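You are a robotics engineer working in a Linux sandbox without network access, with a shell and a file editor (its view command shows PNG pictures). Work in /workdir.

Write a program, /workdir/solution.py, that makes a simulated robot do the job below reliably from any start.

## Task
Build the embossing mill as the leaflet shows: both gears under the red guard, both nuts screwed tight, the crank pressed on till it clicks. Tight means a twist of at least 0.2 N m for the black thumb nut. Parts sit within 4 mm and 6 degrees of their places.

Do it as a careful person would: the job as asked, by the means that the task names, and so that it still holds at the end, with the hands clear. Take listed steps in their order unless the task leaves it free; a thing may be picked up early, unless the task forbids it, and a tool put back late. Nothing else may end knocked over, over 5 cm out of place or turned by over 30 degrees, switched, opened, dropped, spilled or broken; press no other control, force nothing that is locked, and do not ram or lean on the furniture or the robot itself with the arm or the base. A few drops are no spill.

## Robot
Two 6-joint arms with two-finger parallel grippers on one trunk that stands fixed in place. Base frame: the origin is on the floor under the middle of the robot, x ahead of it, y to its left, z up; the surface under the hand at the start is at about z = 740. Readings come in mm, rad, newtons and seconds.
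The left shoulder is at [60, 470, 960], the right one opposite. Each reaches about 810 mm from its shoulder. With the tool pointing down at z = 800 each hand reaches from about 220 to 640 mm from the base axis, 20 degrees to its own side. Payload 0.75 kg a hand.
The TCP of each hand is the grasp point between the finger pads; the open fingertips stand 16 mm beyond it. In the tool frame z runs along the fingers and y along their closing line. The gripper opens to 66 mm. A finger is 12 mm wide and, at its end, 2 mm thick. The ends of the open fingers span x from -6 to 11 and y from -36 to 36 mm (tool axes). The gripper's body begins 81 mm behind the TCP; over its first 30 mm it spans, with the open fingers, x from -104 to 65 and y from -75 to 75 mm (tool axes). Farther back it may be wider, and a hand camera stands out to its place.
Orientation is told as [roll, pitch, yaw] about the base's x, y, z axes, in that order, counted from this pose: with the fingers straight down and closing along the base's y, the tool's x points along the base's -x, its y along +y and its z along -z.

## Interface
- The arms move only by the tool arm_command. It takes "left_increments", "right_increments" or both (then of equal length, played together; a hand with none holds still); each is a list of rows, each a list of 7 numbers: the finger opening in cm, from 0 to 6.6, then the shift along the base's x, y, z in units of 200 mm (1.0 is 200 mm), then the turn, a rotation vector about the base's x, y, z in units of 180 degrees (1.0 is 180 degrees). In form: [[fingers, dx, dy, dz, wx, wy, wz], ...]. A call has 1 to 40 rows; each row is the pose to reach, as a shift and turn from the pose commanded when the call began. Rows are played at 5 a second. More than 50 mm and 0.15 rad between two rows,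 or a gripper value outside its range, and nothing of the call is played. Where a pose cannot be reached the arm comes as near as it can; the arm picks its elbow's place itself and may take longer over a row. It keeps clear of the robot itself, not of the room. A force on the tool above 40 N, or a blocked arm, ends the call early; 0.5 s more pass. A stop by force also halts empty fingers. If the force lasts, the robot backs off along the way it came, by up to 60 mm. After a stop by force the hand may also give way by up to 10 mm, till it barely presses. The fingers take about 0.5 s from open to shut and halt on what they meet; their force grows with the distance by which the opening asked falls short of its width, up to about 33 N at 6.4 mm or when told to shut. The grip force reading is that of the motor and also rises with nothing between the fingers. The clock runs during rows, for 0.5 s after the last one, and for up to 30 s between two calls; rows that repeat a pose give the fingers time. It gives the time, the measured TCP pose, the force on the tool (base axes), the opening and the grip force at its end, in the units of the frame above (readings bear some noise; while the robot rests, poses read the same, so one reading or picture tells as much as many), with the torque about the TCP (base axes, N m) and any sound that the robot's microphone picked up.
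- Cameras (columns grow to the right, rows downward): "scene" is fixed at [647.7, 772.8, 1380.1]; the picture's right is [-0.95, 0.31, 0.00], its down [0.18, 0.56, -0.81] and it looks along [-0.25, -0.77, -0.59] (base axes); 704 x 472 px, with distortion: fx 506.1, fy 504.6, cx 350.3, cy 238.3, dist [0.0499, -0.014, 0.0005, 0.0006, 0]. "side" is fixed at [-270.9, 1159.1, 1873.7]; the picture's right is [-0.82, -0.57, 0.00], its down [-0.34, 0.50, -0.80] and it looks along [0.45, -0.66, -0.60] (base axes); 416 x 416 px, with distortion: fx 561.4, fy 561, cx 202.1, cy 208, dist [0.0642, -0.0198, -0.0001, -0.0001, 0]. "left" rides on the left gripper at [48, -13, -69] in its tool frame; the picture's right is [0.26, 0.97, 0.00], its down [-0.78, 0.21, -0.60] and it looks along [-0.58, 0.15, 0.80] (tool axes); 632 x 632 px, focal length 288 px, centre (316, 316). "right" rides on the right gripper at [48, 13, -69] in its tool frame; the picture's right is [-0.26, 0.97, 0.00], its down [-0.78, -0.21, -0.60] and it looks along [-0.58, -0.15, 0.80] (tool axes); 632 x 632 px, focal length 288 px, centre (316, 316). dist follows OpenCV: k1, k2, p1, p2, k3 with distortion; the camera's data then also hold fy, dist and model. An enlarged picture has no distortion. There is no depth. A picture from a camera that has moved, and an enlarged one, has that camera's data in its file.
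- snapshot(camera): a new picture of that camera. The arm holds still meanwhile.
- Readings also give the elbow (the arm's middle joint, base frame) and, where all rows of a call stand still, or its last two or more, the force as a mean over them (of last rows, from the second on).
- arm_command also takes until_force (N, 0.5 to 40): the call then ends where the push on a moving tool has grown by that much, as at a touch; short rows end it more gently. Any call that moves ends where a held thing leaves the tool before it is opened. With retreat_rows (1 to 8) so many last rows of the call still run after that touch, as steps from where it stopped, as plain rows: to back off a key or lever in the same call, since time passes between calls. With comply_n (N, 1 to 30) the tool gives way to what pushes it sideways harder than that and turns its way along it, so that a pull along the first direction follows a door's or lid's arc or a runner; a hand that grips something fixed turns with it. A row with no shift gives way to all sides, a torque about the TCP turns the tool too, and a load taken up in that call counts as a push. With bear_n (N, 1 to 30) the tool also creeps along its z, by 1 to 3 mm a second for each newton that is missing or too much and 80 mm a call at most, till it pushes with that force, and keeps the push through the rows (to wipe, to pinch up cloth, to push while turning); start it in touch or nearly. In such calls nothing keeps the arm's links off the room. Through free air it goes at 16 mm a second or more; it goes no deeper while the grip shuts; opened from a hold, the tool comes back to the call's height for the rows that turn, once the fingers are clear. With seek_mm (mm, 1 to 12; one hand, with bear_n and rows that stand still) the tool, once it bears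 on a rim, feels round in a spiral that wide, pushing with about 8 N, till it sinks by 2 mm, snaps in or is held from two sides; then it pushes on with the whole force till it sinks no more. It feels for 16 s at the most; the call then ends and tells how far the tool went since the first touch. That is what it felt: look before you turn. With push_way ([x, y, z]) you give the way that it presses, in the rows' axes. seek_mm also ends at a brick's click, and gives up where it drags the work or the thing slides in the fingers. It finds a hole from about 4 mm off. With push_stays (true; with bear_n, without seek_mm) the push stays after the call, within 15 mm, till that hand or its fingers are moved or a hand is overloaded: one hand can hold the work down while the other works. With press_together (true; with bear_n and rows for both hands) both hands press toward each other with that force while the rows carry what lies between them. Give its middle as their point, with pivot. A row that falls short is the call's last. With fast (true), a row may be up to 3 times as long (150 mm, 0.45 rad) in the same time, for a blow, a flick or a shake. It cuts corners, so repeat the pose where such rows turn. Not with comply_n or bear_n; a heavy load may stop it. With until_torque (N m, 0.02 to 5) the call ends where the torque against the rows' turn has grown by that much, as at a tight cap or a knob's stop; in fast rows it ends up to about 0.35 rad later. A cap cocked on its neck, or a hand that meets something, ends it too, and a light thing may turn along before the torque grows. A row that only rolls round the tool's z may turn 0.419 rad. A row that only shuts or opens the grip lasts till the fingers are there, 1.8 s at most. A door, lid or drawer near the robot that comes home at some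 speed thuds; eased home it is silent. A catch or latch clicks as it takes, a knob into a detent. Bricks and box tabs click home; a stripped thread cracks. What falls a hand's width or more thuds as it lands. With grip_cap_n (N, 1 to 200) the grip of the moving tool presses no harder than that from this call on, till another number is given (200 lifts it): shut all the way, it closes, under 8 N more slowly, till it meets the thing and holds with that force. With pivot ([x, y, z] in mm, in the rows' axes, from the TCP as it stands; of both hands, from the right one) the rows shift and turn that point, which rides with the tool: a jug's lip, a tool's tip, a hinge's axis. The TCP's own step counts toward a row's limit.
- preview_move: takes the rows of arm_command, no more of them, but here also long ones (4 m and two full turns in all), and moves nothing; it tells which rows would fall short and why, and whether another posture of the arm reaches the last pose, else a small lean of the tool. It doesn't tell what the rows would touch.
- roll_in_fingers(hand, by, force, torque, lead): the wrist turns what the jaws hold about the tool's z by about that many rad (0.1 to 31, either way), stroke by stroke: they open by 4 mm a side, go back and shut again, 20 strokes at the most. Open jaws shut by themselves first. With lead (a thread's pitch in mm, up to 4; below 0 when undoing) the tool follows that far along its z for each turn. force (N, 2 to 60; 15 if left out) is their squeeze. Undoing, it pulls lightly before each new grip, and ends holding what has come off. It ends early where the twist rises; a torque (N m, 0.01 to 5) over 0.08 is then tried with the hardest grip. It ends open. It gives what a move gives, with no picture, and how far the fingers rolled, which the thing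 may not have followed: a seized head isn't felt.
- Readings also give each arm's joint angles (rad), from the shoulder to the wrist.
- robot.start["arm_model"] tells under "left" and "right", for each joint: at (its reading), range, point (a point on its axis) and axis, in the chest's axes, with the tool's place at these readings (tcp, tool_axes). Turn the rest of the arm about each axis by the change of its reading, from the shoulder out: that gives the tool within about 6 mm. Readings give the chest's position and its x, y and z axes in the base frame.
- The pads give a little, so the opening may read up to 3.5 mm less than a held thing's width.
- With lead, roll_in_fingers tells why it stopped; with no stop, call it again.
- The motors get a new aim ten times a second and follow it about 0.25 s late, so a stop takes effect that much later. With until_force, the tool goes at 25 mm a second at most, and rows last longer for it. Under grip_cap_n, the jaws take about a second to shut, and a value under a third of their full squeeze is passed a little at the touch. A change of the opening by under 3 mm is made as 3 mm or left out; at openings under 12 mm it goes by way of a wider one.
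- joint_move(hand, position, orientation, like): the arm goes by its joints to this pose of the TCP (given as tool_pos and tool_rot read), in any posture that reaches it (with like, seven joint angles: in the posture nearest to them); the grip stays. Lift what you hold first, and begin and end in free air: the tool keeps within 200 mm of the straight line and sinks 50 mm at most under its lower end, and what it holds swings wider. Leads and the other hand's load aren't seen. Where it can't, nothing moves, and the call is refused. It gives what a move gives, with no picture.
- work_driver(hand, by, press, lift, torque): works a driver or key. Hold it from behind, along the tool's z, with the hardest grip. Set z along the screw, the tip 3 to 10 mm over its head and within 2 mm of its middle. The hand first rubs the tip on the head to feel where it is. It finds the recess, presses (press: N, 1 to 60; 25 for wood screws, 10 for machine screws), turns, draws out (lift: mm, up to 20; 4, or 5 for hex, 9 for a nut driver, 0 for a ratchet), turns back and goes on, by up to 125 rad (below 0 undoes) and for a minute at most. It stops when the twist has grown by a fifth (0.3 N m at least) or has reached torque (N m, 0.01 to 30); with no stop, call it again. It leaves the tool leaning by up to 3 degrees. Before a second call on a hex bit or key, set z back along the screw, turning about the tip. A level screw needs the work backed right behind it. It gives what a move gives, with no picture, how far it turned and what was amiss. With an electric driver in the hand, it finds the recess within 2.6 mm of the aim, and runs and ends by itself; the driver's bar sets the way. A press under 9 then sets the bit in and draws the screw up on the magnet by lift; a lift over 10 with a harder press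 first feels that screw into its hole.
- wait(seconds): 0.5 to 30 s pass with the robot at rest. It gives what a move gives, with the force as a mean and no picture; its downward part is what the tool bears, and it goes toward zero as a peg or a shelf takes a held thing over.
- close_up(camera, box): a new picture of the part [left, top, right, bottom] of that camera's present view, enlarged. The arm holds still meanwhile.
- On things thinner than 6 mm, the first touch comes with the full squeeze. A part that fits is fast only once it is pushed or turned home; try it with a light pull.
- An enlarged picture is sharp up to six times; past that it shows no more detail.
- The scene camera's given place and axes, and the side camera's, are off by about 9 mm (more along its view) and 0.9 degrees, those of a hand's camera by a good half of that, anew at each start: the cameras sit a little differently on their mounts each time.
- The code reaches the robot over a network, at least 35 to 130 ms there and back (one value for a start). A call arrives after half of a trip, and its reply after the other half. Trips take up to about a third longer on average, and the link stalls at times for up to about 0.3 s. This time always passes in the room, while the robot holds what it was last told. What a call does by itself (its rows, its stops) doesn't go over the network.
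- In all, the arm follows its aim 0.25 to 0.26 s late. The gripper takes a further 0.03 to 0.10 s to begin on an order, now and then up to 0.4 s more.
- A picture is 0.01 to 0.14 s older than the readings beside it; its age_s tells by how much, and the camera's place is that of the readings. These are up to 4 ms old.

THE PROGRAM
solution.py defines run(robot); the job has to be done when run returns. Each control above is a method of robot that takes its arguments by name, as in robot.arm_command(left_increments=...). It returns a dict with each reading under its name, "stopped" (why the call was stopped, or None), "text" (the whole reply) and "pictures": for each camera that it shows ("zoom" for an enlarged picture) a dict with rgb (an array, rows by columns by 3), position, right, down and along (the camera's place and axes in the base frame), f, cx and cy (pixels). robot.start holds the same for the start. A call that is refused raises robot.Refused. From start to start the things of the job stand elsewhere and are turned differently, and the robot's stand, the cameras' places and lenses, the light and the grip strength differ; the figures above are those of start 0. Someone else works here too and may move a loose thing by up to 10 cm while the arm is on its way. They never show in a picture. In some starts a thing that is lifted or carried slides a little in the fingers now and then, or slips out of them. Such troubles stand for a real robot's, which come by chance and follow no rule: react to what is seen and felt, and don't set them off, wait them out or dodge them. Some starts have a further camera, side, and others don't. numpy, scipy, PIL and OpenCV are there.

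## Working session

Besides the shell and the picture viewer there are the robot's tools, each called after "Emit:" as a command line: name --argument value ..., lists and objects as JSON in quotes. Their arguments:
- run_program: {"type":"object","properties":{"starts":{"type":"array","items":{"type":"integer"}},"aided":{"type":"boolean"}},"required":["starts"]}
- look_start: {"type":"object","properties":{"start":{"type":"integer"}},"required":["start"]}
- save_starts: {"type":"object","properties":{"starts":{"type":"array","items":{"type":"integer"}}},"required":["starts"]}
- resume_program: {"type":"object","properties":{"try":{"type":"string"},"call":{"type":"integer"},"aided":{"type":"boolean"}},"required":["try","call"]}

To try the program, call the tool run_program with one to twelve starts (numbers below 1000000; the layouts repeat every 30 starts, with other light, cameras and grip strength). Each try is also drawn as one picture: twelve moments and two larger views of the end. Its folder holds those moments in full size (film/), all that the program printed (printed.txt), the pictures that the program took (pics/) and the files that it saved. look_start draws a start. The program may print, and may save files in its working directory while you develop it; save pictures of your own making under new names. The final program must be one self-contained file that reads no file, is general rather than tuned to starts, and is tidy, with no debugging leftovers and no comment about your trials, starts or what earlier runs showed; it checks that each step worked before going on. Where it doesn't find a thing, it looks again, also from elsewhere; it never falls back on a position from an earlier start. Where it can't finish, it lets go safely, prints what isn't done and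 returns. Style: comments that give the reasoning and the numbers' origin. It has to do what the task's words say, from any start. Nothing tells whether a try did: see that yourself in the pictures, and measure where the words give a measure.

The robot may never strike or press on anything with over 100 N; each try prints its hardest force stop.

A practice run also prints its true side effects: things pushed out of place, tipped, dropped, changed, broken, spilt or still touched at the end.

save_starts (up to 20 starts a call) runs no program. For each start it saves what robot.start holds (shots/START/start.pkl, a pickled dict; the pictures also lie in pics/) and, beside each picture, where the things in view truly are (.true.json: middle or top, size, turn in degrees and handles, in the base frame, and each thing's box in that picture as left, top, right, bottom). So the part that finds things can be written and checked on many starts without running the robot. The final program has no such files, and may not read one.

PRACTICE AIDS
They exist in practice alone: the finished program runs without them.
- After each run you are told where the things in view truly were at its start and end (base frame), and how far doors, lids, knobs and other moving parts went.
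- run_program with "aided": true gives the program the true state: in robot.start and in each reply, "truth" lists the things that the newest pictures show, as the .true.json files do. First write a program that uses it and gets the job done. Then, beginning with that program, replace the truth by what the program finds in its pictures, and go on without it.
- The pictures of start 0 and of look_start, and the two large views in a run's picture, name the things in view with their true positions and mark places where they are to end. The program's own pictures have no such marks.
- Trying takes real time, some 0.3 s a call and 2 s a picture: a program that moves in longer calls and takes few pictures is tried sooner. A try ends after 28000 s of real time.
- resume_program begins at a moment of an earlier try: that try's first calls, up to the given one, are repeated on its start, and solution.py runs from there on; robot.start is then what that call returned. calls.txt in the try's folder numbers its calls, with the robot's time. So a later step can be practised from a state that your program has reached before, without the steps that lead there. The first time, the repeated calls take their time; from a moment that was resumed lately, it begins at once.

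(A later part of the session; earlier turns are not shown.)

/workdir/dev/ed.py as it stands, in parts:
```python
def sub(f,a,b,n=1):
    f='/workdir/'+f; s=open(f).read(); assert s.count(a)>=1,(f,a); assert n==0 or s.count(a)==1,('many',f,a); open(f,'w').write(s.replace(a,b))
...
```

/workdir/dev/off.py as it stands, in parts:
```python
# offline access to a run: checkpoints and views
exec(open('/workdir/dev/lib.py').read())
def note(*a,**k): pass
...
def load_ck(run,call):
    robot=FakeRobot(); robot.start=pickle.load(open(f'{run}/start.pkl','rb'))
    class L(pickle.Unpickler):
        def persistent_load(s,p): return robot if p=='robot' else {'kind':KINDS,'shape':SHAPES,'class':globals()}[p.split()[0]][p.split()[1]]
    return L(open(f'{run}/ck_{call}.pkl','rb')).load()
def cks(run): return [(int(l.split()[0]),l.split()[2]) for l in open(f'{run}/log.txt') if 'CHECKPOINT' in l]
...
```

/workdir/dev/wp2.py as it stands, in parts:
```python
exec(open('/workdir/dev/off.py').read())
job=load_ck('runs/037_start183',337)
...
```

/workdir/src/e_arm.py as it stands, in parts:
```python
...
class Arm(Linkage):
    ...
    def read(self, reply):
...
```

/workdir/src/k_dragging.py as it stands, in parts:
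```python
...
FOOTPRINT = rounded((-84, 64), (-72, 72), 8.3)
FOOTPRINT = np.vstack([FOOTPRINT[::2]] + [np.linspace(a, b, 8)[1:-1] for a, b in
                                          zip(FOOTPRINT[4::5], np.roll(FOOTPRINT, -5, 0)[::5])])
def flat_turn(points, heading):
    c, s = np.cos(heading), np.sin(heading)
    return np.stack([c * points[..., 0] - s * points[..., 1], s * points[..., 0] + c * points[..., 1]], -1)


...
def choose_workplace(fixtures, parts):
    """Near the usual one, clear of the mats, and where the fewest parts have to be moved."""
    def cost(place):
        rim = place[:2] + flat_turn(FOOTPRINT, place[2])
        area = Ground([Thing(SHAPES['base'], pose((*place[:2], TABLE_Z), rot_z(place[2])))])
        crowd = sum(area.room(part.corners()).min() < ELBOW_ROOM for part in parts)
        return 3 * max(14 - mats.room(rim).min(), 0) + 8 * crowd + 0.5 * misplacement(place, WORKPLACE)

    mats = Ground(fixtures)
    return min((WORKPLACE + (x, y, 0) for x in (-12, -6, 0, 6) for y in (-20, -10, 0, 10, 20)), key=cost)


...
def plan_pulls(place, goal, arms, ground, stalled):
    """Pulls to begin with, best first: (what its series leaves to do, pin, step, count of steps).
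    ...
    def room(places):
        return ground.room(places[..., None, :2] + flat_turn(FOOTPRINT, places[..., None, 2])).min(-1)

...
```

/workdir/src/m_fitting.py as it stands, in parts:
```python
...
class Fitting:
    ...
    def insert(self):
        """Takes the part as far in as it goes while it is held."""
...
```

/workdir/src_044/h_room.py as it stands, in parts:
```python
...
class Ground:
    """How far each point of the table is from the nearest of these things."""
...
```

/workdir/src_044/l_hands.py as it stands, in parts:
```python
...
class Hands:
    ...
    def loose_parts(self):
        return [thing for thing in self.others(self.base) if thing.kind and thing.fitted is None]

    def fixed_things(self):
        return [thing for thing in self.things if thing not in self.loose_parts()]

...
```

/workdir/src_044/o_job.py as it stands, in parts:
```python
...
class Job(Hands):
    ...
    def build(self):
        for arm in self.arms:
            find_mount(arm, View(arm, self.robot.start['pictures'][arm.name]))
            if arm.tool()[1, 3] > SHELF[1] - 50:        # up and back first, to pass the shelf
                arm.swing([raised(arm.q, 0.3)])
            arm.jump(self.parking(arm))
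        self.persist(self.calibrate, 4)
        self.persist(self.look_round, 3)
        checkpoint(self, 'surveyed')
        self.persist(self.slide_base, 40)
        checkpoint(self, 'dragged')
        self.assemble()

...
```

```bash
cd /workdir && cat > /tmp/ed4.py <<'EOF'
import sys; sys.path.insert(0,'/workdir/dev')
from ed import *
sub('src/k_dragging.py', "return 3 * max(14 - mats.room(rim).min(), 0)", "return 8 * max(14 - mats.room(rim).min(), 0)")
sub('src/k_dragging.py', "for x in (-12, -6, 0, 6) for y in (-20, -10, 0, 10, 20)), key=cost)", "for x in (-12, -6, 0, 6) for y in range(-120, 21, 10)), key=cost)")
EOF
python3 /tmp/ed4.py; grep -n "orkplace\|WORKPLACE" src/*.py | cut -c1-170; grep -n "def keep_free" -A12 src/o_job.py; python3 - <<'EOF'
exec(open('/workdir/dev/off.py').read())
import glob,time
for run in sorted(glob.glob('runs/04[2-4]_*')):
    try:
        ck=[c for c,n in cks(run) if n=='surveyed'][0]; job=load_ck(run,ck)
        fixtures=[t for t in job.things if not t.kind and t is not job.base]
        t=time.time()
        w=choose_workplace(fixtures, job.loose_parts())
        t=time.time()-t
        rim = w[:2] + flat_turn(FOOTPRINT, w[2])
        if abs(w[:2]-(309,26)).max()>0:
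            s=plan_pulls(job.calibration.place, w, job.arms, Ground([x for x in job.fixed_things() if x is not job.base]), [])
            print(run[5:], job.workplace[:2], w[:2], Ground(fixtures).room(rim).min().round(), round(s[0][0]) if s else None, f'{t:.1f}')
    except Exception as e: print(run, repr(e)[:60])
EOF
```

```text
src/k_dragging.py:7:WORKPLACE = np.array([309.0, 26.0, -88 * DEG])
src/k_dragging.py:12:ELBOW_ROOM = 45.0       # parts nearer than this to the workplace are cleared away
src/k_dragging.py:32:def choose_workplace(fixtures, parts):
src/k_dragging.py:38:        return 8 * max(14 - mats.room(rim).min(), 0) + 8 * crowd + 0.5 * misplacement(place, WORKPLACE)
src/k_dragging.py:41:    return min((WORKPLACE + (x, y, 0) for x in (-12, -6, 0, 6) for y in range(-120, 21, 10)), key=cost)
src/o_job.py:22:        self.workplace = None
src/o_job.py:32:        on_the_way = [here + np.r_[self.workplace[:2] - here[:2], 0] * t for t in np.linspace(0, 1, 5)]
src/o_job.py:33:        return ([Thing(WORK_SPACE, self.calibration.base(self.workplace))]
src/o_job.py:102:        if self.workplace is None:
src/o_job.py:103:            self.workplace = choose_workplace(fixtures, self.loose_parts())
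src/o_job.py:104:        note('FIXTURES', *[f.corners()[:4, :2].ravel() for f in fixtures], self.workplace)
src/o_job.py:180:        crowd = self.neighbours(Thing(self.base.shape, self.calibration.base(self.workplace)), ELBOW_ROOM)
src/o_job.py:183:        left = misplacement(self.calibration.place, self.workplace)
src/o_job.py:188:        series = plan_pulls(self.calibration.place, self.workplace, self.arms, ground, self.stalled)
src/o_job.py:336:        elif misplacement(self.calibration.place, self.workplace) > 100 + 3 * self.pulls:
29:    def keep_free(self):
30-        """The work space, and the straight way to it for as long as the base stands elsewhere."""
31-        here = self.calibration.place
32-        on_the_way = [here + np.r_[self.workplace[:2] - here[:2], 0] * t for t in np.linspace(0, 1, 5)]
33-        return ([Thing(WORK_SPACE, self.calibration.base(self.workplace))]
34-                + [Thing(self.base.shape, self.calibration.base(place)) for place in on_the_way])
35-
36-    # --- finding things ---
37-
38-    def lookouts(self, arms):
39-        """Takes the cameras over the whole table, and yields the arm at each stop."""
40-        for arm in arms:
41-            for x, y, z, lean, turn in LOOKOUTS:
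042_start250 [306.  26.] [303.  26.] 46.0 4 0.1
042_start256 [306.  16.] [309.  16.] 50.0 5 0.1
043_start273 [306.  26.] [309.  -4.] 74.0 2 0.1
044_start279 [298.  26.] [309. -64.] 16.0 5 0.1
044_start285 [306.  16.] [309.  16.] 44.0 6 0.1
044_start292 [306.  26.] [309.  -4.] 66.0 6 0.1
```

```bash
cd /workdir && python3 - <<'EOF'
import sys; sys.path.insert(0,'/workdir/dev')
from ed import *
sub('src/k_dragging.py', "+ 8 * crowd + 0.5 * misplacement", "+ 5 * crowd + 0.5 * misplacement")
EOF
python3 dev/build.py dev/x_full.py && python3 dev/lint.py; awk 'length>120' src/*.py | grep -v "note(" | head; diff -r src src_044 | grep -c '^[<>]'; rm -rf src_045; cp -r src src_045; df -h /workdir | tail -1; du -sh runs
```

```text
undefined set()
unknown attrs {'append'}
unused {'SURVEYS'} {'persistent_id', 'persistent_load'}
31
/dev/vda        252G  9.1G   73G  12% /
7.4G	runs
```

Emit:
run_program --starts '[309,339,369,321,351,303,314,312,319,322]'

```text
start 309: the program ran to its end; ended at 1554 s after 999 calls; force stops 1, the hardest at 40 N; side effects: none; picture: runs/045_start309/film.png
truly, at the start (base frame, mm): mill base middle [528.0, -142.0, 798.0], turned 73.0 degrees; bronze bearing middle [429.0, 53.0, 755.0], turned -21.0 degrees; bronze bearing middle [610.0, 121.0, 755.0], turned -155.0 degrees; black spacer bearing middle [392.0, 267.0, 763.0], turned 23.0 degrees; black spacer bearing middle [479.0, 119.0, 763.0], turned 11.0 degrees; white top bearing middle [388.0, 169.0, 757.0], turned 153.0 degrees; white top bearing middle [507.0, 166.0, 757.0], turned 125.0 degrees; plain steel roller middle [406.0, -399.0, 769.0], turned -173.0 degrees; engraved brass roller middle [474.0, -400.0, 769.0], turned -173.0 degrees; top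 plate middle [558.0, -370.0, 760.0], turned -83.0 degrees; feed table middle [680.0, 233.0, 760.0], turned -22.0 degrees; feed table middle [499.0, 304.0, 770.0], turned 175.0 degrees; gear guard middle [570.0, 106.0, 797.0], turned 176.0 degrees; black thumb nut middle [308.0, 167.0, 747.0], turned -174.0 degrees; black thumb nut middle [508.0, 64.0, 755.0], turned 172.0 degrees; crank middle [573.0, -500.0, 758.0], turned 7.0 degrees
truly, at the end (base frame, mm): mill base middle [313.0, -72.0, 798.0], turned -88.0 degrees; bronze bearing middle [315.0, -126.0, 783.0], turned -88.0 degrees; bronze bearing middle [312.0, -38.0, 783.0], turned -88.0 degrees; black spacer bearing middle [315.0, -126.0, 805.0], turned -88.0 degrees; black spacer bearing middle [312.0, -37.0, 805.0], turned 92.0 degrees; white top bearing middle [315.0, -126.0, 830.0], turned 92.0 degrees; white top bearing middle [312.0, -37.0, 830.0], turned 92.0 degrees; plain steel roller middle [313.0, -76.0, 790.0], turned -178.0 degrees; engraved brass roller middle [313.0, -84.0, 821.0], turned 2.0 degrees; top plate middle [313.0, -81.0, 844.0], turned -88.0 degrees; feed table middle [263.0, -83.0, 775.0], turned 92.0 degrees; feed table middle [363.0, -80.0, 775.0], turned -88.0 degrees; gear guard middle [311.0, -15.0, 794.0], turned -88.0 degrees; black thumb nut middle [333.0, -125.0, 855.0], turned 45.0 degrees; black thumb nut middle [294.0, -38.0, 855.0], turned -96.0 degrees; crank middle [317.0, -169.0, 797.0], turned 2.0 degrees
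The embossing mill is built.

start 339: the program ran to its end; ended at 1521 s after 999 calls; force stops 0; side effects: none; picture: runs/045_start339/film.png
truly, at the start (base frame, mm): mill base middle [528.0, -142.0, 798.0], turned 73.0 degrees; bronze bearing middle [429.0, 53.0, 755.0], turned -21.0 degrees; bronze bearing middle [610.0, 121.0, 755.0], turned -155.0 degrees; black spacer bearing middle [392.0, 267.0, 763.0], turned 23.0 degrees; black spacer bearing middle [479.0, 119.0, 763.0], turned 11.0 degrees; white top bearing middle [388.0, 169.0, 757.0], turned 153.0 degrees; white top bearing middle [507.0, 166.0, 757.0], turned 125.0 degrees; plain steel roller middle [406.0, -399.0, 769.0], turned -173.0 degrees; engraved brass roller middle [474.0, -400.0, 769.0], turned -173.0 degrees; top plate middle [558.0, -370.0, 760.0], turned -83.0 degrees; feed table middle [680.0, 233.0, 760.0], turned -22.0 degrees; feed table middle [499.0, 304.0, 770.0], turned 175.0 degrees; gear guard middle [570.0, 106.0, 797.0], turned 176.0 degrees; black thumb nut middle [308.0, 167.0, 747.0], turned -174.0 degrees; black thumb nut middle [508.0, 64.0, 755.0], turned 172.0 degrees; crank middle [573.0, -500.0, 758.0], turned 7.0 degrees
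truly, at the end (base frame, mm): mill base middle [299.0, -76.0, 798.0], turned -87.0 degrees; bronze bearing middle [302.0, -130.0, 783.0], turned 93.0 degrees; bronze bearing middle [297.0, -42.0, 783.0], turned -87.0 degrees; black spacer bearing middle [302.0, -130.0, 805.0], turned -87.0 degrees; black spacer bearing middle [297.0, -42.0, 805.0], turned 93.0 degrees; white top bearing middle [302.0, -130.0, 830.0], turned 93.0 degrees; white top bearing middle [297.0, -42.0, 830.0], turned 93.0 degrees; plain steel roller middle [299.0, -79.0, 790.0], turned -177.0 degrees; engraved brass roller middle [299.0, -88.0, 821.0], turned -177.0 degrees; top plate middle [299.0, -86.0, 844.0], turned -87.0 degrees; feed table middle [250.0, -89.0, 775.0], turned 93.0 degrees; feed table middle [349.0, -83.0, 775.0], turned -87.0 degrees; gear guard middle [296.0, -20.0, 794.0], turned -87.0 degrees; black thumb nut middle [320.0, -129.0, 855.0], turned 39.0 degrees; black thumb nut middle [279.0, -43.0, 855.0], turned 94.0 degrees; crank middle [305.0, -173.0, 797.0], turned 4.0 degrees
The embossing mill is built.

start 369: the program ran to its end; ended at 1634 s after 1009 calls; force stops 0; side effects: none; picture: runs/045_start369/film.png
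truly, at the start (base frame, mm): mill base middle [528.0, -142.0, 798.0], turned 73.0 degrees; bronze bearing middle [429.0, 53.0, 755.0], turned -21.0 degrees; bronze bearing middle [610.0, 121.0, 755.0], turned -155.0 degrees; black spacer bearing middle [392.0, 267.0, 763.0], turned 23.0 degrees; black spacer bearing middle [479.0, 119.0, 763.0], turned 11.0 degrees; white top bearing middle [388.0, 169.0, 757.0], turned 153.0 degrees; white top bearing middle [507.0, 166.0, 757.0], turned 125.0 degrees; plain steel roller middle [406.0, -399.0, 769.0], turned -173.0 degrees; engraved brass roller middle [474.0, -400.0, 769.0], turned -173.0 degrees; top plate middle [558.0, -370.0, 760.0], turned -83.0 degrees; feed table middle [680.0, 233.0, 760.0], turned -22.0 degrees; feed table middle [499.0, 304.0, 770.0], turned 175.0 degrees; gear guard middle [570.0, 106.0, 797.0], turned 176.0 degrees; black thumb nut middle [308.0, 167.0, 747.0], turned -174.0 degrees; black thumb nut middle [508.0, 64.0, 755.0], turned 172.0 degrees; crank middle [573.0, -500.0, 758.0], turned 7.0 degrees
truly, at the end (base frame, mm): mill base middle [296.0, -69.0, 798.0], turned -91.0 degrees; bronze bearing middle [295.0, -122.0, 783.0], turned 89.0 degrees; bronze bearing middle [296.0, -34.0, 783.0], turned -90.0 degrees; black spacer bearing middle [295.0, -122.0, 805.0], turned -91.0 degrees; black spacer bearing middle [296.0, -34.0, 805.0], turned 89.0 degrees; white top bearing middle [295.0, -123.0, 830.0], turned 89.0 degrees; white top bearing middle [296.0, -34.0, 830.0], turned 89.0 degrees; plain steel roller middle [296.0, -73.0, 790.0], turned 179.0 degrees; engraved brass roller middle [295.0, -81.0, 821.0], turned 179.0 degrees; top plate middle [296.0, -78.0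, 844.0], turned -91.0 degrees; feed table middle [245.0, -78.0, 775.0], turned 89.0 degrees; feed table middle [346.0, -79.0, 775.0], turned -91.0 degrees; gear guard middle [297.0, -12.0, 794.0], turned -90.0 degrees; black thumb nut middle [313.0, -123.0, 855.0], turned -23.0 degrees; black thumb nut middle [278.0, -34.0, 855.0], turned 117.0 degrees; crank middle [295.0, -166.0, 797.0], turned 3.0 degrees
The embossing mill is built.

start 321: the program ran to its end; ended at 1346 s after 855 calls; force stops 0; side effects: none; picture: runs/045_start321/film.png
truly, at the start (base frame, mm): mill base middle [576.0, -84.0, 798.0], turned 82.0 degrees; bronze bearing middle [469.0, 182.0, 755.0], turned 94.0 degrees; bronze bearing middle [575.0, 230.0, 755.0], turned 132.0 degrees; black spacer bearing middle [427.0, 243.0, 763.0], turned 6.0 degrees; black spacer bearing middle [508.0, 234.0, 763.0], turned 61.0 degrees; white top bearing middle [363.0, 134.0, 749.0], turned 81.0 degrees; white top bearing middle [519.0, 153.0, 757.0], turned 12.0 degrees; plain steel roller middle [426.0, -284.0, 769.0], turned 176.0 degrees; engraved brass roller middle [493.0, -298.0, 769.0], turned 176.0 degrees; top plate middle [581.0, -286.0, 760.0], turned -94.0 degrees; feed table middle [598.0, 302.0, 778.0], turned -76.0 degrees; feed table middle [640.0, 195.0, 778.0], turned -100.0 degrees; gear guard middle [646.0, 74.0, 797.0], turned -110.0 degrees; black thumb nut middle [295.0, 151.0, 747.0], turned -61.0 degrees; black thumb nut middle [540.0, 347.0, 755.0], turned -177.0 degrees; crank middle [570.0, -417.0, 758.0], turned -4.0 degrees
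truly, at the end (base frame, mm): mill base middle [312.0, 12.0, 798.0], turned -85.0 degrees; bronze bearing middle [316.0, -42.0, 783.0], turned -85.0 degrees; bronze bearing middle [309.0, 46.0, 783.0], turned -85.0 degrees; black spacer bearing middle [309.0, 46.0, 805.0], turned 95.0 degrees; black spacer bearing middle [316.0, -42.0, 805.0], turned 95.0 degrees; white top bearing middle [309.0, 46.0, 830.0], turned 95.0 degrees; white top bearing middle [316.0, -42.0, 830.0], turned 95.0 degrees; plain steel roller middle [312.0, 8.0, 790.0], turned 5.0 degrees; engraved brass roller middle [312.0, 0.0, 821.0], turned 5.0 degrees; top plate middle [313.0, 2.0, 844.0], turned -85.0 degrees; feed table middle [362.0, 6.0, 775.0], turned 95.0 degrees; feed table middle [263.0, -3.0, 775.0], turned 94.0 degrees; gear guard middle [307.0, 68.0, 794.0], turned -85.0 degrees; black thumb nut middle [334.0, -41.0, 855.0], turned 64.0 degrees; black thumb nut middle [291.0, 44.0, 855.0], turned -169.0 degrees; crank middle [320.0, -85.0, 797.0], turned 5.0 degrees
The embossing mill is built.

start 351: the program ran to its end; ended at 1401 s after 874 calls; force stops 0; side effects: none; picture: runs/045_start351/film.png
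truly, at the start (base frame, mm): mill base middle [576.0, -84.0, 798.0], turned 82.0 degrees; bronze bearing middle [469.0, 182.0, 755.0], turned 94.0 degrees; bronze bearing middle [575.0, 230.0, 755.0], turned 132.0 degrees; black spacer bearing middle [427.0, 243.0, 763.0], turned 6.0 degrees; black spacer bearing middle [508.0, 234.0, 763.0], turned 61.0 degrees; white top bearing middle [363.0, 134.0, 749.0], turned 81.0 degrees; white top bearing middle [519.0, 153.0, 757.0], turned 12.0 degrees; plain steel roller middle [426.0, -284.0, 769.0], turned 176.0 degrees; engraved brass roller middle [493.0, -298.0, 769.0], turned 176.0 degrees; top plate middle [581.0, -286.0, 760.0], turned -94.0 degrees; feed table middle [598.0, 302.0, 778.0], turned -76.0 degrees; feed table middle [640.0, 195.0, 778.0], turned -100.0 degrees; gear guard middle [646.0, 74.0, 797.0], turned -110.0 degrees; black thumb nut middle [295.0, 151.0, 747.0], turned -61.0 degrees; black thumb nut middle [540.0, 347.0, 755.0], turned -177.0 degrees; crank middle [570.0, -417.0, 758.0], turned -4.0 degrees
truly, at the end (base frame, mm): mill base middle [304.0, 0.0, 798.0], turned -87.0 degrees; bronze bearing middle [307.0, -54.0, 783.0], turned 93.0 degrees; bronze bearing middle [302.0, 35.0, 783.0], turned -87.0 degrees; black spacer bearing middle [302.0, 35.0, 805.0], turned 93.0 degrees; black spacer bearing middle [307.0, -54.0, 805.0], turned 93.0 degrees; white top bearing middle [302.0, 35.0, 830.0], turned 93.0 degrees; white top bearing middle [307.0, -54.0, 830.0], turned 93.0 degrees; plain steel roller middle [304.0, -4.0, 790.0], turned -177.0 degrees; engraved brass roller middle [304.0, -12.0, 821.0], turned 3.0 degrees; top plate middle [305.0, -9.0, 844.0], turned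 -87.0 degrees; feed table middle [354.0, -7.0, 775.0], turned 93.0 degrees; feed table middle [255.0, -12.0, 775.0], turned 93.0 degrees; gear guard middle [301.0, 57.0, 794.0], turned -86.0 degrees; black thumb nut middle [325.0, -53.0, 855.0], turned 46.0 degrees; black thumb nut middle [284.0, 33.0, 855.0], turned 175.0 degrees; crank middle [307.0, -97.0, 797.0], turned -177.0 degrees
The embossing mill is built.

start 303: the program ran to its end; ended at 1433 s after 942 calls; force stops 0; side effects: none; picture: runs/045_start303/film.png
truly, at the start (base frame, mm): mill base middle [451.0, 15.0, 798.0], turned 40.0 degrees; bronze bearing middle [391.0, 156.0, 747.0], turned -15.0 degrees; bronze bearing middle [589.0, 247.0, 755.0], turned -50.0 degrees; black spacer bearing middle [252.0, 144.0, 755.0], turned 31.0 degrees; black spacer bearing middle [547.0, 239.0, 763.0], turned 3.0 degrees; white top bearing middle [485.0, 271.0, 757.0], turned 8.0 degrees; white top bearing middle [548.0, 316.0, 757.0], turned 59.0 degrees; plain steel roller middle [432.0, -261.0, 769.0], turned 173.0 degrees; engraved brass roller middle [498.0, -279.0, 769.0], turned 173.0 degrees; top plate middle [587.0, -271.0, 760.0], turned -97.0 degrees; feed table middle [642.0, 361.0, 778.0], turned -87.0 degrees; feed table middle [678.0, 273.0, 778.0], turned -110.0 degrees; gear guard middle [665.0, 80.0, 749.0], turned -143.0 degrees; black thumb nut middle [302.0, 167.0, 747.0], turned 120.0 degrees; black thumb nut middle [537.0, 398.0, 755.0], turned -44.0 degrees; crank middle [569.0, -401.0, 758.0], turned -7.0 degrees
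truly, at the end (base frame, mm): mill base middle [316.0, 20.0, 798.0], turned -84.0 degrees; bronze bearing middle [321.0, -34.0, 783.0], turned -84.0 degrees; bronze bearing middle [312.0, 54.0, 783.0], turned -84.0 degrees; black spacer bearing middle [312.0, 54.0, 805.0], turned 96.0 degrees; black spacer bearing middle [321.0, -33.0, 805.0], turned 96.0 degrees; white top bearing middle [312.0, 54.0, 830.0], turned 96.0 degrees; white top bearing middle [321.0, -33.0, 830.0], turned 96.0 degrees; plain steel roller middle [316.0, 16.0, 790.0], turned 6.0 degrees; engraved brass roller middle [317.0, 8.0, 821.0], turned 6.0 degrees; top plate middle [316.0, 10.0, 844.0], turned -84.0 degrees; feed table middle [366.0, 15.0, 775.0], turned 96.0 degrees; feed table middle [267.0, 5.0, 775.0], turned 96.0 degrees; gear guard middle [310.0, 77.0, 794.0], turned -84.0 degrees; black thumb nut middle [294.0, 52.0, 855.0], turned 157.0 degrees; black thumb nut middle [339.0, -32.0, 855.0], turned -2.0 degrees; crank middle [327.0, -76.0, 797.0], turned 6.0 degrees
The embossing mill is built.

start 314: the program ran to its end; ended at 1336 s after 823 calls; force stops 0; side effects: none; picture: runs/045_start314/film.png
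truly, at the start (base frame, mm): mill base middle [576.0, -35.0, 798.0], turned 90.0 degrees; bronze bearing middle [309.0, 191.0, 747.0], turned -9.0 degrees; bronze bearing middle [549.0, 148.0, 755.0], turned -95.0 degrees; black spacer bearing middle [473.0, 200.0, 763.0], turned -17.0 degrees; black spacer bearing middle [561.0, 282.0, 763.0], turned -99.0 degrees; white top bearing middle [487.0, 352.0, 757.0], turned -77.0 degrees; white top bearing middle [568.0, 367.0, 757.0], turned 147.0 degrees; plain steel roller middle [464.0, -234.0, 769.0], turned 174.0 degrees; engraved brass roller middle [530.0, -250.0, 769.0], turned 174.0 degrees; top plate middle [618.0, -240.0, 760.0], turned -96.0 degrees; feed table middle [632.0, 350.0, 778.0], turned -90.0 degrees; feed table middle [667.0, 261.0, 778.0], turned -9.0 degrees; gear guard middle [605.0, 82.0, 759.0], turned 90.0 degrees; black thumb nut middle [365.0, 190.0, 747.0], turned -17.0 degrees; black thumb nut middle [505.0, 301.0, 755.0], turned 163.0 degrees; crank middle [603.0, -370.0, 758.0], turned -6.0 degrees
truly, at the end (base frame, mm): mill base middle [322.0, 40.0, 798.0], turned -82.0 degrees; bronze bearing middle [329.0, -14.0, 783.0], turned 98.0 degrees; bronze bearing middle [317.0, 74.0, 783.0], turned 98.0 degrees; black spacer bearing middle [317.0, 74.0, 805.0], turned 98.0 degrees; black spacer bearing middle [329.0, -14.0, 805.0], turned -82.0 degrees; white top bearing middle [329.0, -14.0, 830.0], turned -82.0 degrees; white top bearing middle [317.0, 74.0, 830.0], turned -82.0 degrees; plain steel roller middle [322.0, 36.0, 790.0], turned 8.0 degrees; engraved brass roller middle [323.0, 28.0, 821.0], turned 8.0 degrees; top plate middle [323.0, 30.0, 844.0], turned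 -82.0 degrees; feed table middle [373.0, 36.0, 775.0], turned 97.0 degrees; feed table middle [273.0, 23.0, 775.0], turned 98.0 degrees; gear guard middle [314.0, 96.0, 794.0], turned -82.0 degrees; black thumb nut middle [299.0, 71.0, 855.0], turned -42.0 degrees; black thumb nut middle [346.0, -11.0, 855.0], turned -100.0 degrees; crank middle [335.0, -56.0, 797.0], turned 8.0 degrees
The embossing mill is built.

start 312: the program ran to its end; ended at 1390 s after 910 calls; force stops 0; side effects: none; picture: runs/045_start312/film.png
truly, at the start (base frame, mm): mill base middle [619.0, -111.0, 798.0], turned 1.0 degrees; bronze bearing middle [461.0, 86.0, 755.0], turned 93.0 degrees; bronze bearing middle [605.0, 160.0, 755.0], turned -161.0 degrees; black spacer bearing middle [359.0, 109.0, 755.0], turned -13.0 degrees; black spacer bearing middle [568.0, 293.0, 763.0], turned -25.0 degrees; white top bearing middle [487.0, 251.0, 757.0], turned -6.0 degrees; white top bearing middle [544.0, 347.0, 756.0], turned 153.0 degrees; plain steel roller middle [484.0, -304.0, 769.0], turned 175.0 degrees; engraved brass roller middle [550.0, -319.0, 769.0], turned 175.0 degrees; top plate middle [638.0, -307.0, 760.0], turned -95.0 degrees; feed table middle [647.0, 380.0, 755.0], turned 0.0 degrees; feed table middle [763.0, 282.0, 755.0], turned -81.0 degrees; gear guard middle [573.0, 235.0, 797.0], turned 0.0 degrees; black thumb nut middle [414.0, 79.0, 747.0], turned 123.0 degrees; black thumb nut middle [629.0, 257.0, 755.0], turned -107.0 degrees; crank middle [626.0, -437.0, 758.0], turned -5.0 degrees
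truly, at the end (base frame, mm): mill base middle [312.0, 0.0, 798.0], turned -89.0 degrees; bronze bearing middle [313.0, -54.0, 783.0], turned 91.0 degrees; bronze bearing middle [311.0, 33.0, 783.0], turned -89.0 degrees; black spacer bearing middle [311.0, 34.0, 805.0], turned 91.0 degrees; black spacer bearing middle [313.0, -54.0, 805.0], turned -89.0 degrees; white top bearing middle [311.0, 34.0, 830.0], turned 91.0 degrees; white top bearing middle [313.0, -54.0, 830.0], turned 91.0 degrees; plain steel roller middle [312.0, -5.0, 790.0], turned -179.0 degrees; engraved brass roller middle [312.0, -12.0, 821.0], turned -179.0 degrees; top plate middle [312.0, -10.0, 844.0], turned -88.0 degrees; feed table middle [362.0, -9.0, 775.0], turned -89.0 degrees; feed table middle [262.0, -11.0, 775.0], turned 91.0 degrees; gear guard middle [310.0, 56.0, 794.0], turned -89.0 degrees; black thumb nut middle [293.0, 33.0, 855.0], turned 97.0 degrees; black thumb nut middle [331.0, -54.0, 855.0], turned 85.0 degrees; crank middle [313.0, -97.0, 797.0], turned -179.0 degrees
The embossing mill is built.

start 319: the program ran to its end; ended at 1633 s after 1101 calls; force stops 2, the hardest at 40 N; side effects: none; picture: runs/045_start319/film.png
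truly, at the start (base frame, mm): mill base middle [470.0, -129.0, 798.0], turned -20.0 degrees; bronze bearing middle [404.0, 72.0, 753.0], turned 90.0 degrees; bronze bearing middle [566.0, 126.0, 755.0], turned 35.0 degrees; black spacer bearing middle [316.0, 63.0, 755.0], turned -4.0 degrees; black spacer bearing middle [563.0, 26.0, 760.0], turned 3.0 degrees; white top bearing middle [462.0, 115.0, 757.0], turned 40.0 degrees; white top bearing middle [507.0, 20.0, 750.0], turned -74.0 degrees; plain steel roller middle [427.0, -379.0, 769.0], turned 175.0 degrees; engraved brass roller middle [493.0, -394.0, 769.0], turned 175.0 degrees; top plate middle [581.0, -383.0, 760.0], turned -95.0 degrees; feed table middle [641.0, 84.0, 778.0], turned 56.0 degrees; feed table middle [714.0, 176.0, 760.0], turned -168.0 degrees; gear guard middle [549.0, 183.0, 797.0], turned -123.0 degrees; black thumb nut middle [373.0, 131.0, 747.0], turned 67.0 degrees; black thumb nut middle [678.0, 248.0, 751.0], turned -170.0 degrees; crank middle [568.0, -514.0, 758.0], turned -5.0 degrees
truly, at the end (base frame, mm): mill base middle [297.0, 24.0, 798.0], turned -89.0 degrees; bronze bearing middle [298.0, -31.0, 783.0], turned 91.0 degrees; bronze bearing middle [297.0, 58.0, 783.0], turned 91.0 degrees; black spacer bearing middle [297.0, -30.0, 805.0], turned 91.0 degrees; black spacer bearing middle [297.0, 58.0, 805.0], turned 91.0 degrees; white top bearing middle [297.0, -30.0, 830.0], turned 91.0 degrees; white top bearing middle [297.0, 58.0, 830.0], turned 91.0 degrees; plain steel roller middle [297.0, 20.0, 790.0], turned 0.0 degrees; engraved brass roller middle [297.0, 12.0, 821.0], turned -180.0 degrees; top plate middle [296.0, 14.0, 844.0], turned -89.0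 degrees; feed table middle [347.0, 14.0, 775.0], turned 91.0 degrees; feed table middle [247.0, 13.0, 775.0], turned -89.0 degrees; gear guard middle [296.0, 80.0, 794.0], turned -89.0 degrees; black thumb nut middle [315.0, -30.0, 855.0], turned 160.0 degrees; black thumb nut middle [278.0, 57.0, 855.0], turned -31.0 degrees; crank middle [297.0, -73.0, 797.0], turned 180.0 degrees
The embossing mill is built.

start 322: the program ran to its end; ended at 1366 s after 898 calls; force stops 0; side effects: none; picture: runs/045_start322/film.png
truly, at the start (base frame, mm): mill base middle [549.0, 9.0, 798.0], turned -104.0 degrees; bronze bearing middle [436.0, 253.0, 755.0], turned -38.0 degrees; bronze bearing middle [675.0, 194.0, 753.0], turned 85.0 degrees; black spacer bearing middle [327.0, 143.0, 755.0], turned 12.0 degrees; black spacer bearing middle [516.0, 301.0, 763.0], turned 61.0 degrees; white top bearing middle [471.0, 339.0, 757.0], turned 166.0 degrees; white top bearing middle [573.0, 257.0, 757.0], turned -179.0 degrees; plain steel roller middle [449.0, -262.0, 769.0], turned 167.0 degrees; engraved brass roller middle [512.0, -286.0, 769.0], turned 167.0 degrees; top plate middle [602.0, -287.0, 760.0], turned -103.0 degrees; feed table middle [724.0, 296.0, 755.0], turned -77.0 degrees; feed table middle [580.0, 191.0, 778.0], turned -156.0 degrees; gear guard middle [501.0, 232.0, 797.0], turned -65.0 degrees; black thumb nut middle [278.0, 148.0, 747.0], turned 104.0 degrees; black thumb nut middle [525.0, 350.0, 755.0], turned -97.0 degrees; crank middle [571.0, -414.0, 758.0], turned -13.0 degrees
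truly, at the end (base frame, mm): mill base middle [325.0, 5.0, 798.0], turned -84.0 degrees; bronze bearing middle [331.0, -49.0, 783.0], turned -84.0 degrees; bronze bearing middle [321.0, 39.0, 783.0], turned 97.0 degrees; black spacer bearing middle [321.0, 39.0, 805.0], turned 96.0 degrees; black spacer bearing middle [330.0, -48.0, 805.0], turned 96.0 degrees; white top bearing middle [321.0, 39.0, 830.0], turned -84.0 degrees; white top bearing middle [330.0, -49.0, 830.0], turned -84.0 degrees; plain steel roller middle [325.0, 1.0, 790.0], turned 6.0 degrees; engraved brass roller middle [326.0, -7.0, 821.0], turned -174.0 degrees; top plate middle [325.0, -5.0, 844.0], turned -84.0 degrees; feed table middle [276.0, -10.0, 775.0], turned 96.0 degrees; feed table middle [375.0, 0.0, 775.0], turned -84.0 degrees; gear guard middle [318.0, 61.0, 794.0], turned -84.0 degrees; black thumb nut middle [303.0, 37.0, 855.0], turned 79.0 degrees; black thumb nut middle [348.0, -47.0, 855.0], turned -2.0 degrees; crank middle [336.0, -91.0, 797.0], turned 6.0 degrees
The embossing mill is built.
```

```bash
cd /workdir; for r in runs/045_*; do echo "== $r: $(grep -cE 'SETBACK' $r/log.txt) setbacks, snap: $(grep -ciE 'SAID.*(snap|click)' $r/log.txt), side: $(grep ' side ' $r/log.txt | awk '{printf "%s/%s ", $(NF-1), $NF}')"; grep -E "SETBACK|FIT |EXC|out of reach|thud|left the tool" $r/log.txt | cut -c1-150 | head -8; done; grep -n "note(" src/n_fastening.py | cut -c1-140
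```

```text
== runs/045_start303: 4 setbacks, snap: 1, side: 0.21/0.52 0.2/4.8 0.11/0.42 
302 SETBACK it is not where it was  @fill>bring>pick>check_place
483 FIT out of reach 
484 SETBACK out of reach  @fill>bring>fit>insert>enter>hover>go>move>follow
854 SETBACK it does not sit in its place  @fill>finish>check_seat
861 SETBACK it is not where it was  @fill>bring>shove>find_again
== runs/045_start309: 3 setbacks, snap: 1, side: 0.05/0.36 0.84/4.8 0.5/1.96 
220 SETBACK it is the other way round  @fill>bring>fit>__init__>see_held
329 SETBACK it is not where it was  @fill>bring>pick>check_place
928 SETBACK something is in the fingers' way  @fill>bring>pick>close_on
== runs/045_start312: 2 setbacks, snap: 1, side: 0.2/0.51 0.41/4.8 0.12/1.65 
475 SETBACK the fingers did not close on it  @fill>bring>pick>close_on
780 SETBACK there is no room for the fingers  @fill>bring>pick
== runs/045_start314: 2 setbacks, snap: 1, side: 0.2/0.52 0.39/4.8 0.13/0.43 
242 SETBACK it is not where it was  @fill>bring>pick>check_place
753 SETBACK it is not where it was  @fill>bring>pick>check_place
== runs/045_start319: 4 setbacks, snap: 1, side: 0.06/0.37 0.16/4.8 3.14/4.28 
368 SETBACK it is not where it was  @fill>bring>pick>check_place
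911 SETBACK it is not where it was  @fill>bring>shove>find_again
951 SETBACK the fingers did not close on it  @fill>bring>pick>close_on
956 SETBACK it is not where it was  @fill>bring>pick>check_place
== runs/045_start321: 0 setbacks, snap: 1, side: 0.2/0.52 0.2/4.8 2.24/3.29 
== runs/045_start322: 3 setbacks, snap: 1, side: 0.2/0.52 0.42/4.8 1.85/2.54 
793 SETBACK it is not where it was  @fill>bring>pick>check_place
807 SETBACK something is in the fingers' way  @fill>bring>pick>close_on
815 SETBACK something is in the fingers' way  @fill>bring>pick>close_on
== runs/045_start339: 1 setbacks, snap: 1, side: 0.05/0.36 0.65/4.8 2.18/3.54 
187     SAID arm_command stopped in row 29 (right hand): the held thing left the tool; the commanded pose is now the measured one 
187   pulled [ 6.3 -8.8 -2.3] [-0.5 -0.8 -0.2] 0.0 [ 311.6 -132.7  -83.5] stopped in row 29 (right hand): the held thing left the tool; the commanded 
540     SAID arm_command stopped in row 3 (right hand): the held thing left the tool; the commanded pose is now the measured one 
540 SETBACK it slipped out of the fingers  @fill>bring>pick>see_held
== runs/045_start351: 0 setbacks, snap: 1, side: 0.2/0.52 0.32/4.8 3.2/3.91 
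== runs/045_start369: 3 setbacks, snap: 1, side: 0.2/0.51 0.3/2.12 2.7/4.79 
288 SETBACK it is not where it was  @fill>bring>pick>check_place
804 SETBACK it is not where it was  @fill>bring>put_down>check_place
964 SETBACK the crank did not click  @fill>finish>press_crank
56:        note('  STROKE', self.left, self.roll() - start, arm.gap, arm.twist, arm.force, apply(inv(arm.tool()), axis), (stopped or '')[:70
70:        note('  TWISTS', self.left, np.array(twists) * 100)
103:    note('holder', holder.gap, hand_clearance(holding(), 62, hands.things))
120:            note('  PUSH', newtons, apply(inv(hands.base.T) @ pusher.tool(), (7.8, 0, TIP_Z)), pusher.force, pusher.clicks, stopped or '
```

```bash
cd /workdir && grep -h "TWISTS" runs/045_*/log.txt | cut -c1-90; grep -E "PUSH|heard|SETBACK" runs/045_start369/log.txt | tail -14 | cut -c1-170; awk '$1>=840 && $1<=862' runs/045_start303/log.txt | grep -v "held\|local" | cut -c1-150; head -5 runs/045_start339/calls.txt; sed -n 185,189p runs/045_start339/calls.txt | cut -c1-200
```

```text
579   TWISTS 1.4 [17.0 23.0 23.0 20.0 28.0 27.0 31.0 32.0 30.0 32.0 25.0 23.0 25.0 28.0 26
667   TWISTS 0.81 [20.0 23.0 26.0 25.0 23.0 22.0 27.0 27.0 30.0 36.0 37.0 38.0 39.0 45.0] 
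634   TWISTS 0.46 [19.0 20.0 25.0 21.0 18.0 20.0 17.0 21.0 21.0 22.0 30.0 27.0 29.0 33.0 3
759   TWISTS 0.15 [18.0 19.0 24.0 25.0 24.0 29.0 35.0 33.0 25.0 34.0 35.0 40.0 43.0 36.0 3
784   TWISTS 0.37 [28.0 28.0 29.0 28.0 27.0 26.0 27.0 15.0 22.0 24.0 34.0 35.0 39.0 48.0] 
572   TWISTS 0.38 [10.0 17.0 17.0 19.0 20.0 23.0 21.0 20.0 24.0 32.0 29.0 35.0 35.0 37.0 3
671   TWISTS 0.82 [24.0 23.0 22.0 27.0 30.0 32.0 33.0 33.0 35.0 34.0 30.0 29.0 25.0 32.0 2
509   TWISTS 0.55 [18.0 20.0 26.0 25.0 23.0 23.0 22.0 26.0 28.0 33.0 33.0 29.0 31.0 36.0 4
601   TWISTS 0.76 [15.0 20.0 20.0 15.0 21.0 18.0 20.0 25.0 28.0 24.0 28.0 24.0 22.0 29.0 3
704   TWISTS 0.59 [16.0 15.0 23.0 24.0 26.0 27.0 25.0 28.0 32.0 36.0 34.0 38.0 36.0 33.0 3
820   TWISTS 0.39 [20.0 22.0 21.0 23.0 16.0 19.0 24.0 29.0 25.0 28.0 32.0 29.0 34.0 38.0 3
566   TWISTS 1.1 [18.0 20.0 20.0 27.0 27.0 28.0 29.0 28.0 23.0 24.0 29.0 20.0 24.0 22.0 20
648   TWISTS 0.56 [21.0 23.0 23.0 27.0 25.0 34.0 30.0 28.0 33.0 35.0 29.0 35.0 40.0 37.0 4
580   TWISTS 0.41 [13.0 16.0 19.0 15.0 20.0 24.0 21.0 26.0 29.0 31.0 39.0 35.0 33.0 35.0 3
666   TWISTS 0.51 [19.0 23.0 20.0 26.0 17.0 31.0 32.0 30.0 30.0 35.0 39.0 38.0 42.0 42.0 4
677   TWISTS 0.34 [18.0 19.0 19.0 26.0 22.0 35.0 29.0 29.0 35.0 38.0 32.0 23.0 30.0 21.0 2
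798   TWISTS 0.3 [20.0 20.0 26.0 25.0 28.0 28.0 31.0 30.0 37.0 34.0 34.0 33.0 30.0 29.0 25
586   TWISTS 0.46 [18.0 19.0 24.0 25.0 25.0 31.0 28.0 31.0 34.0 37.0 38.0 44.0 42.0] 
688   TWISTS 0.28 [29.0 19.0 21.0 25.0 23.0 24.0 25.0 23.0 25.0 20.0 19.0 24.0 27.0 31.0 2
642   TWISTS 0.24 [15.0 22.0 18.0 20.0 18.0 25.0 23.0 27.0 14.0 26.0 26.0 27.0 29.0 40.0 3
755   TWISTS 0.25 [19.0 23.0 25.0 21.0 27.0 30.0 31.0 37.0 32.0 37.0 35.0 36.0 37.0 39.0 4
954   PUSH 15 [81.1 -4.2 81.7] [-3.3 -2.0 -4.4] 0  
955   PUSH 20 [80.5 -4.6 81.8] [-0.6 -6.6 -5.1] 0  
956   PUSH 25 [80.2 -4.8 82.0] [  0.1 -11.6  -2.7] 0  
957   PUSH 30 [80.3 -4.9 81.8] [ -2.9 -16.5  -3.5] 0  
958   PUSH 35 [80.1 -4.8 81.5] [ -2.5 -18.9  -1.4] 0  
959   PUSH 40 [79.9 -5.8 81.2] [ -4.8 -22.4  -3.7] 0  
964 SETBACK the crank did not click  @fill>finish>press_crank
981   PUSH 0 [81.3 -0.1 78.6] [-2.9 -4.6 -1.7] 0  
982   PUSH 5 [81.2 -0.4 77.8] [-0.1 -7.3 -2.2] 0  
983   PUSH 10 [80.7  0.8 79.3] [ -0.3 -13.3  -1.5] 0  
984   PUSH 15 [81.0 -0.0 77.5] [  0.3 -14.6  -3.9] 0  
985   PUSH 20 [80.2  0.1 78.4] [  4.4 -19.3  -0.8] 0  
986     SAID arm_command heard: snap 
986   PUSH 25 [79.3  0.1 80.1] [  0.8 -22.9  -1.3] 1  
840   LOWERED [ 0.0  0.4 -0.8] over entry -11.19 left 0.81 [-0.5 -0.4  0.0] [10.7 10.9 -3.5] 
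843 base 0.73 209 #341
844 see crank 0.19 188 [-5.7 11.2  4.9] [-2.6 34.1 -3.8] [317.5 -42.4 825.3] #342
845 travel [-0.8  1.5 -2.9] [ -2.5 -10.2   6.4  -1.7  -4.3  -4.5]  
846 base 0.79 239 #343
847 see crank 0.14 175 [4.3 9.4 0.1] [-4.1  9.9 -4.3] [327.4 -44.0 820.5] #344
848 travel [-2.3 -1.3 -4.9] [-3.4 -5.8 -8.2  0.8  2.9 -3.1]  
849 base 0.78 123 #345
850 see crank 0.42 190 [-5.0  9.8  1.0] [9.6 8.6 0.6] [318.3 -43.6 821.4] #346
850 SITS [-9.5 -4.0  1.0] 10.45 
853 travel [ 4.5 -1.2 -6.5] [  6.8 -19.5  11.3  -1.5   3.7   5.7]  
854 base 0.68 39 #347
854 SETBACK it does not sit in its place  @fill>finish>check_seat
855 PLAN crank 2.06 right SHOVE [317.6 -69.9 792.2] [ -90.0 -108.0    0.0] 
856 travel [-1.3 -0.8  3.6] [-3.1  6.8 -0.9  2.1  1.4 -4.6]  
857 see crank 0.06 146 [ 0.9  5.3 -0.5] [-2.0 -1.4  2.0] [319.2 -38.3 820.9] #348
860 travel [-1.1 -0.9  4.8] [-0.4 15.4 -6.0  1.0  1.2  1.8]  
861 see crank 0.22 138 [-1.7 11.6  6.2] [ 1.8 -2.5  2.2] [316.6 -32.0 827.6] #349
861 SETBACK it is not where it was  @fill>bring>shove>find_again
1 1.6 s joint_move
2 3.1 s joint_move
3 3.8 s joint_move
4 6.4 s arm_command
5 6.4 s snapshot
185 333.1 s arm_command
186 334.3 s arm_command
187 340.9 s arm_command
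188 340.9 s close_up
189 342.4 s arm_command
```

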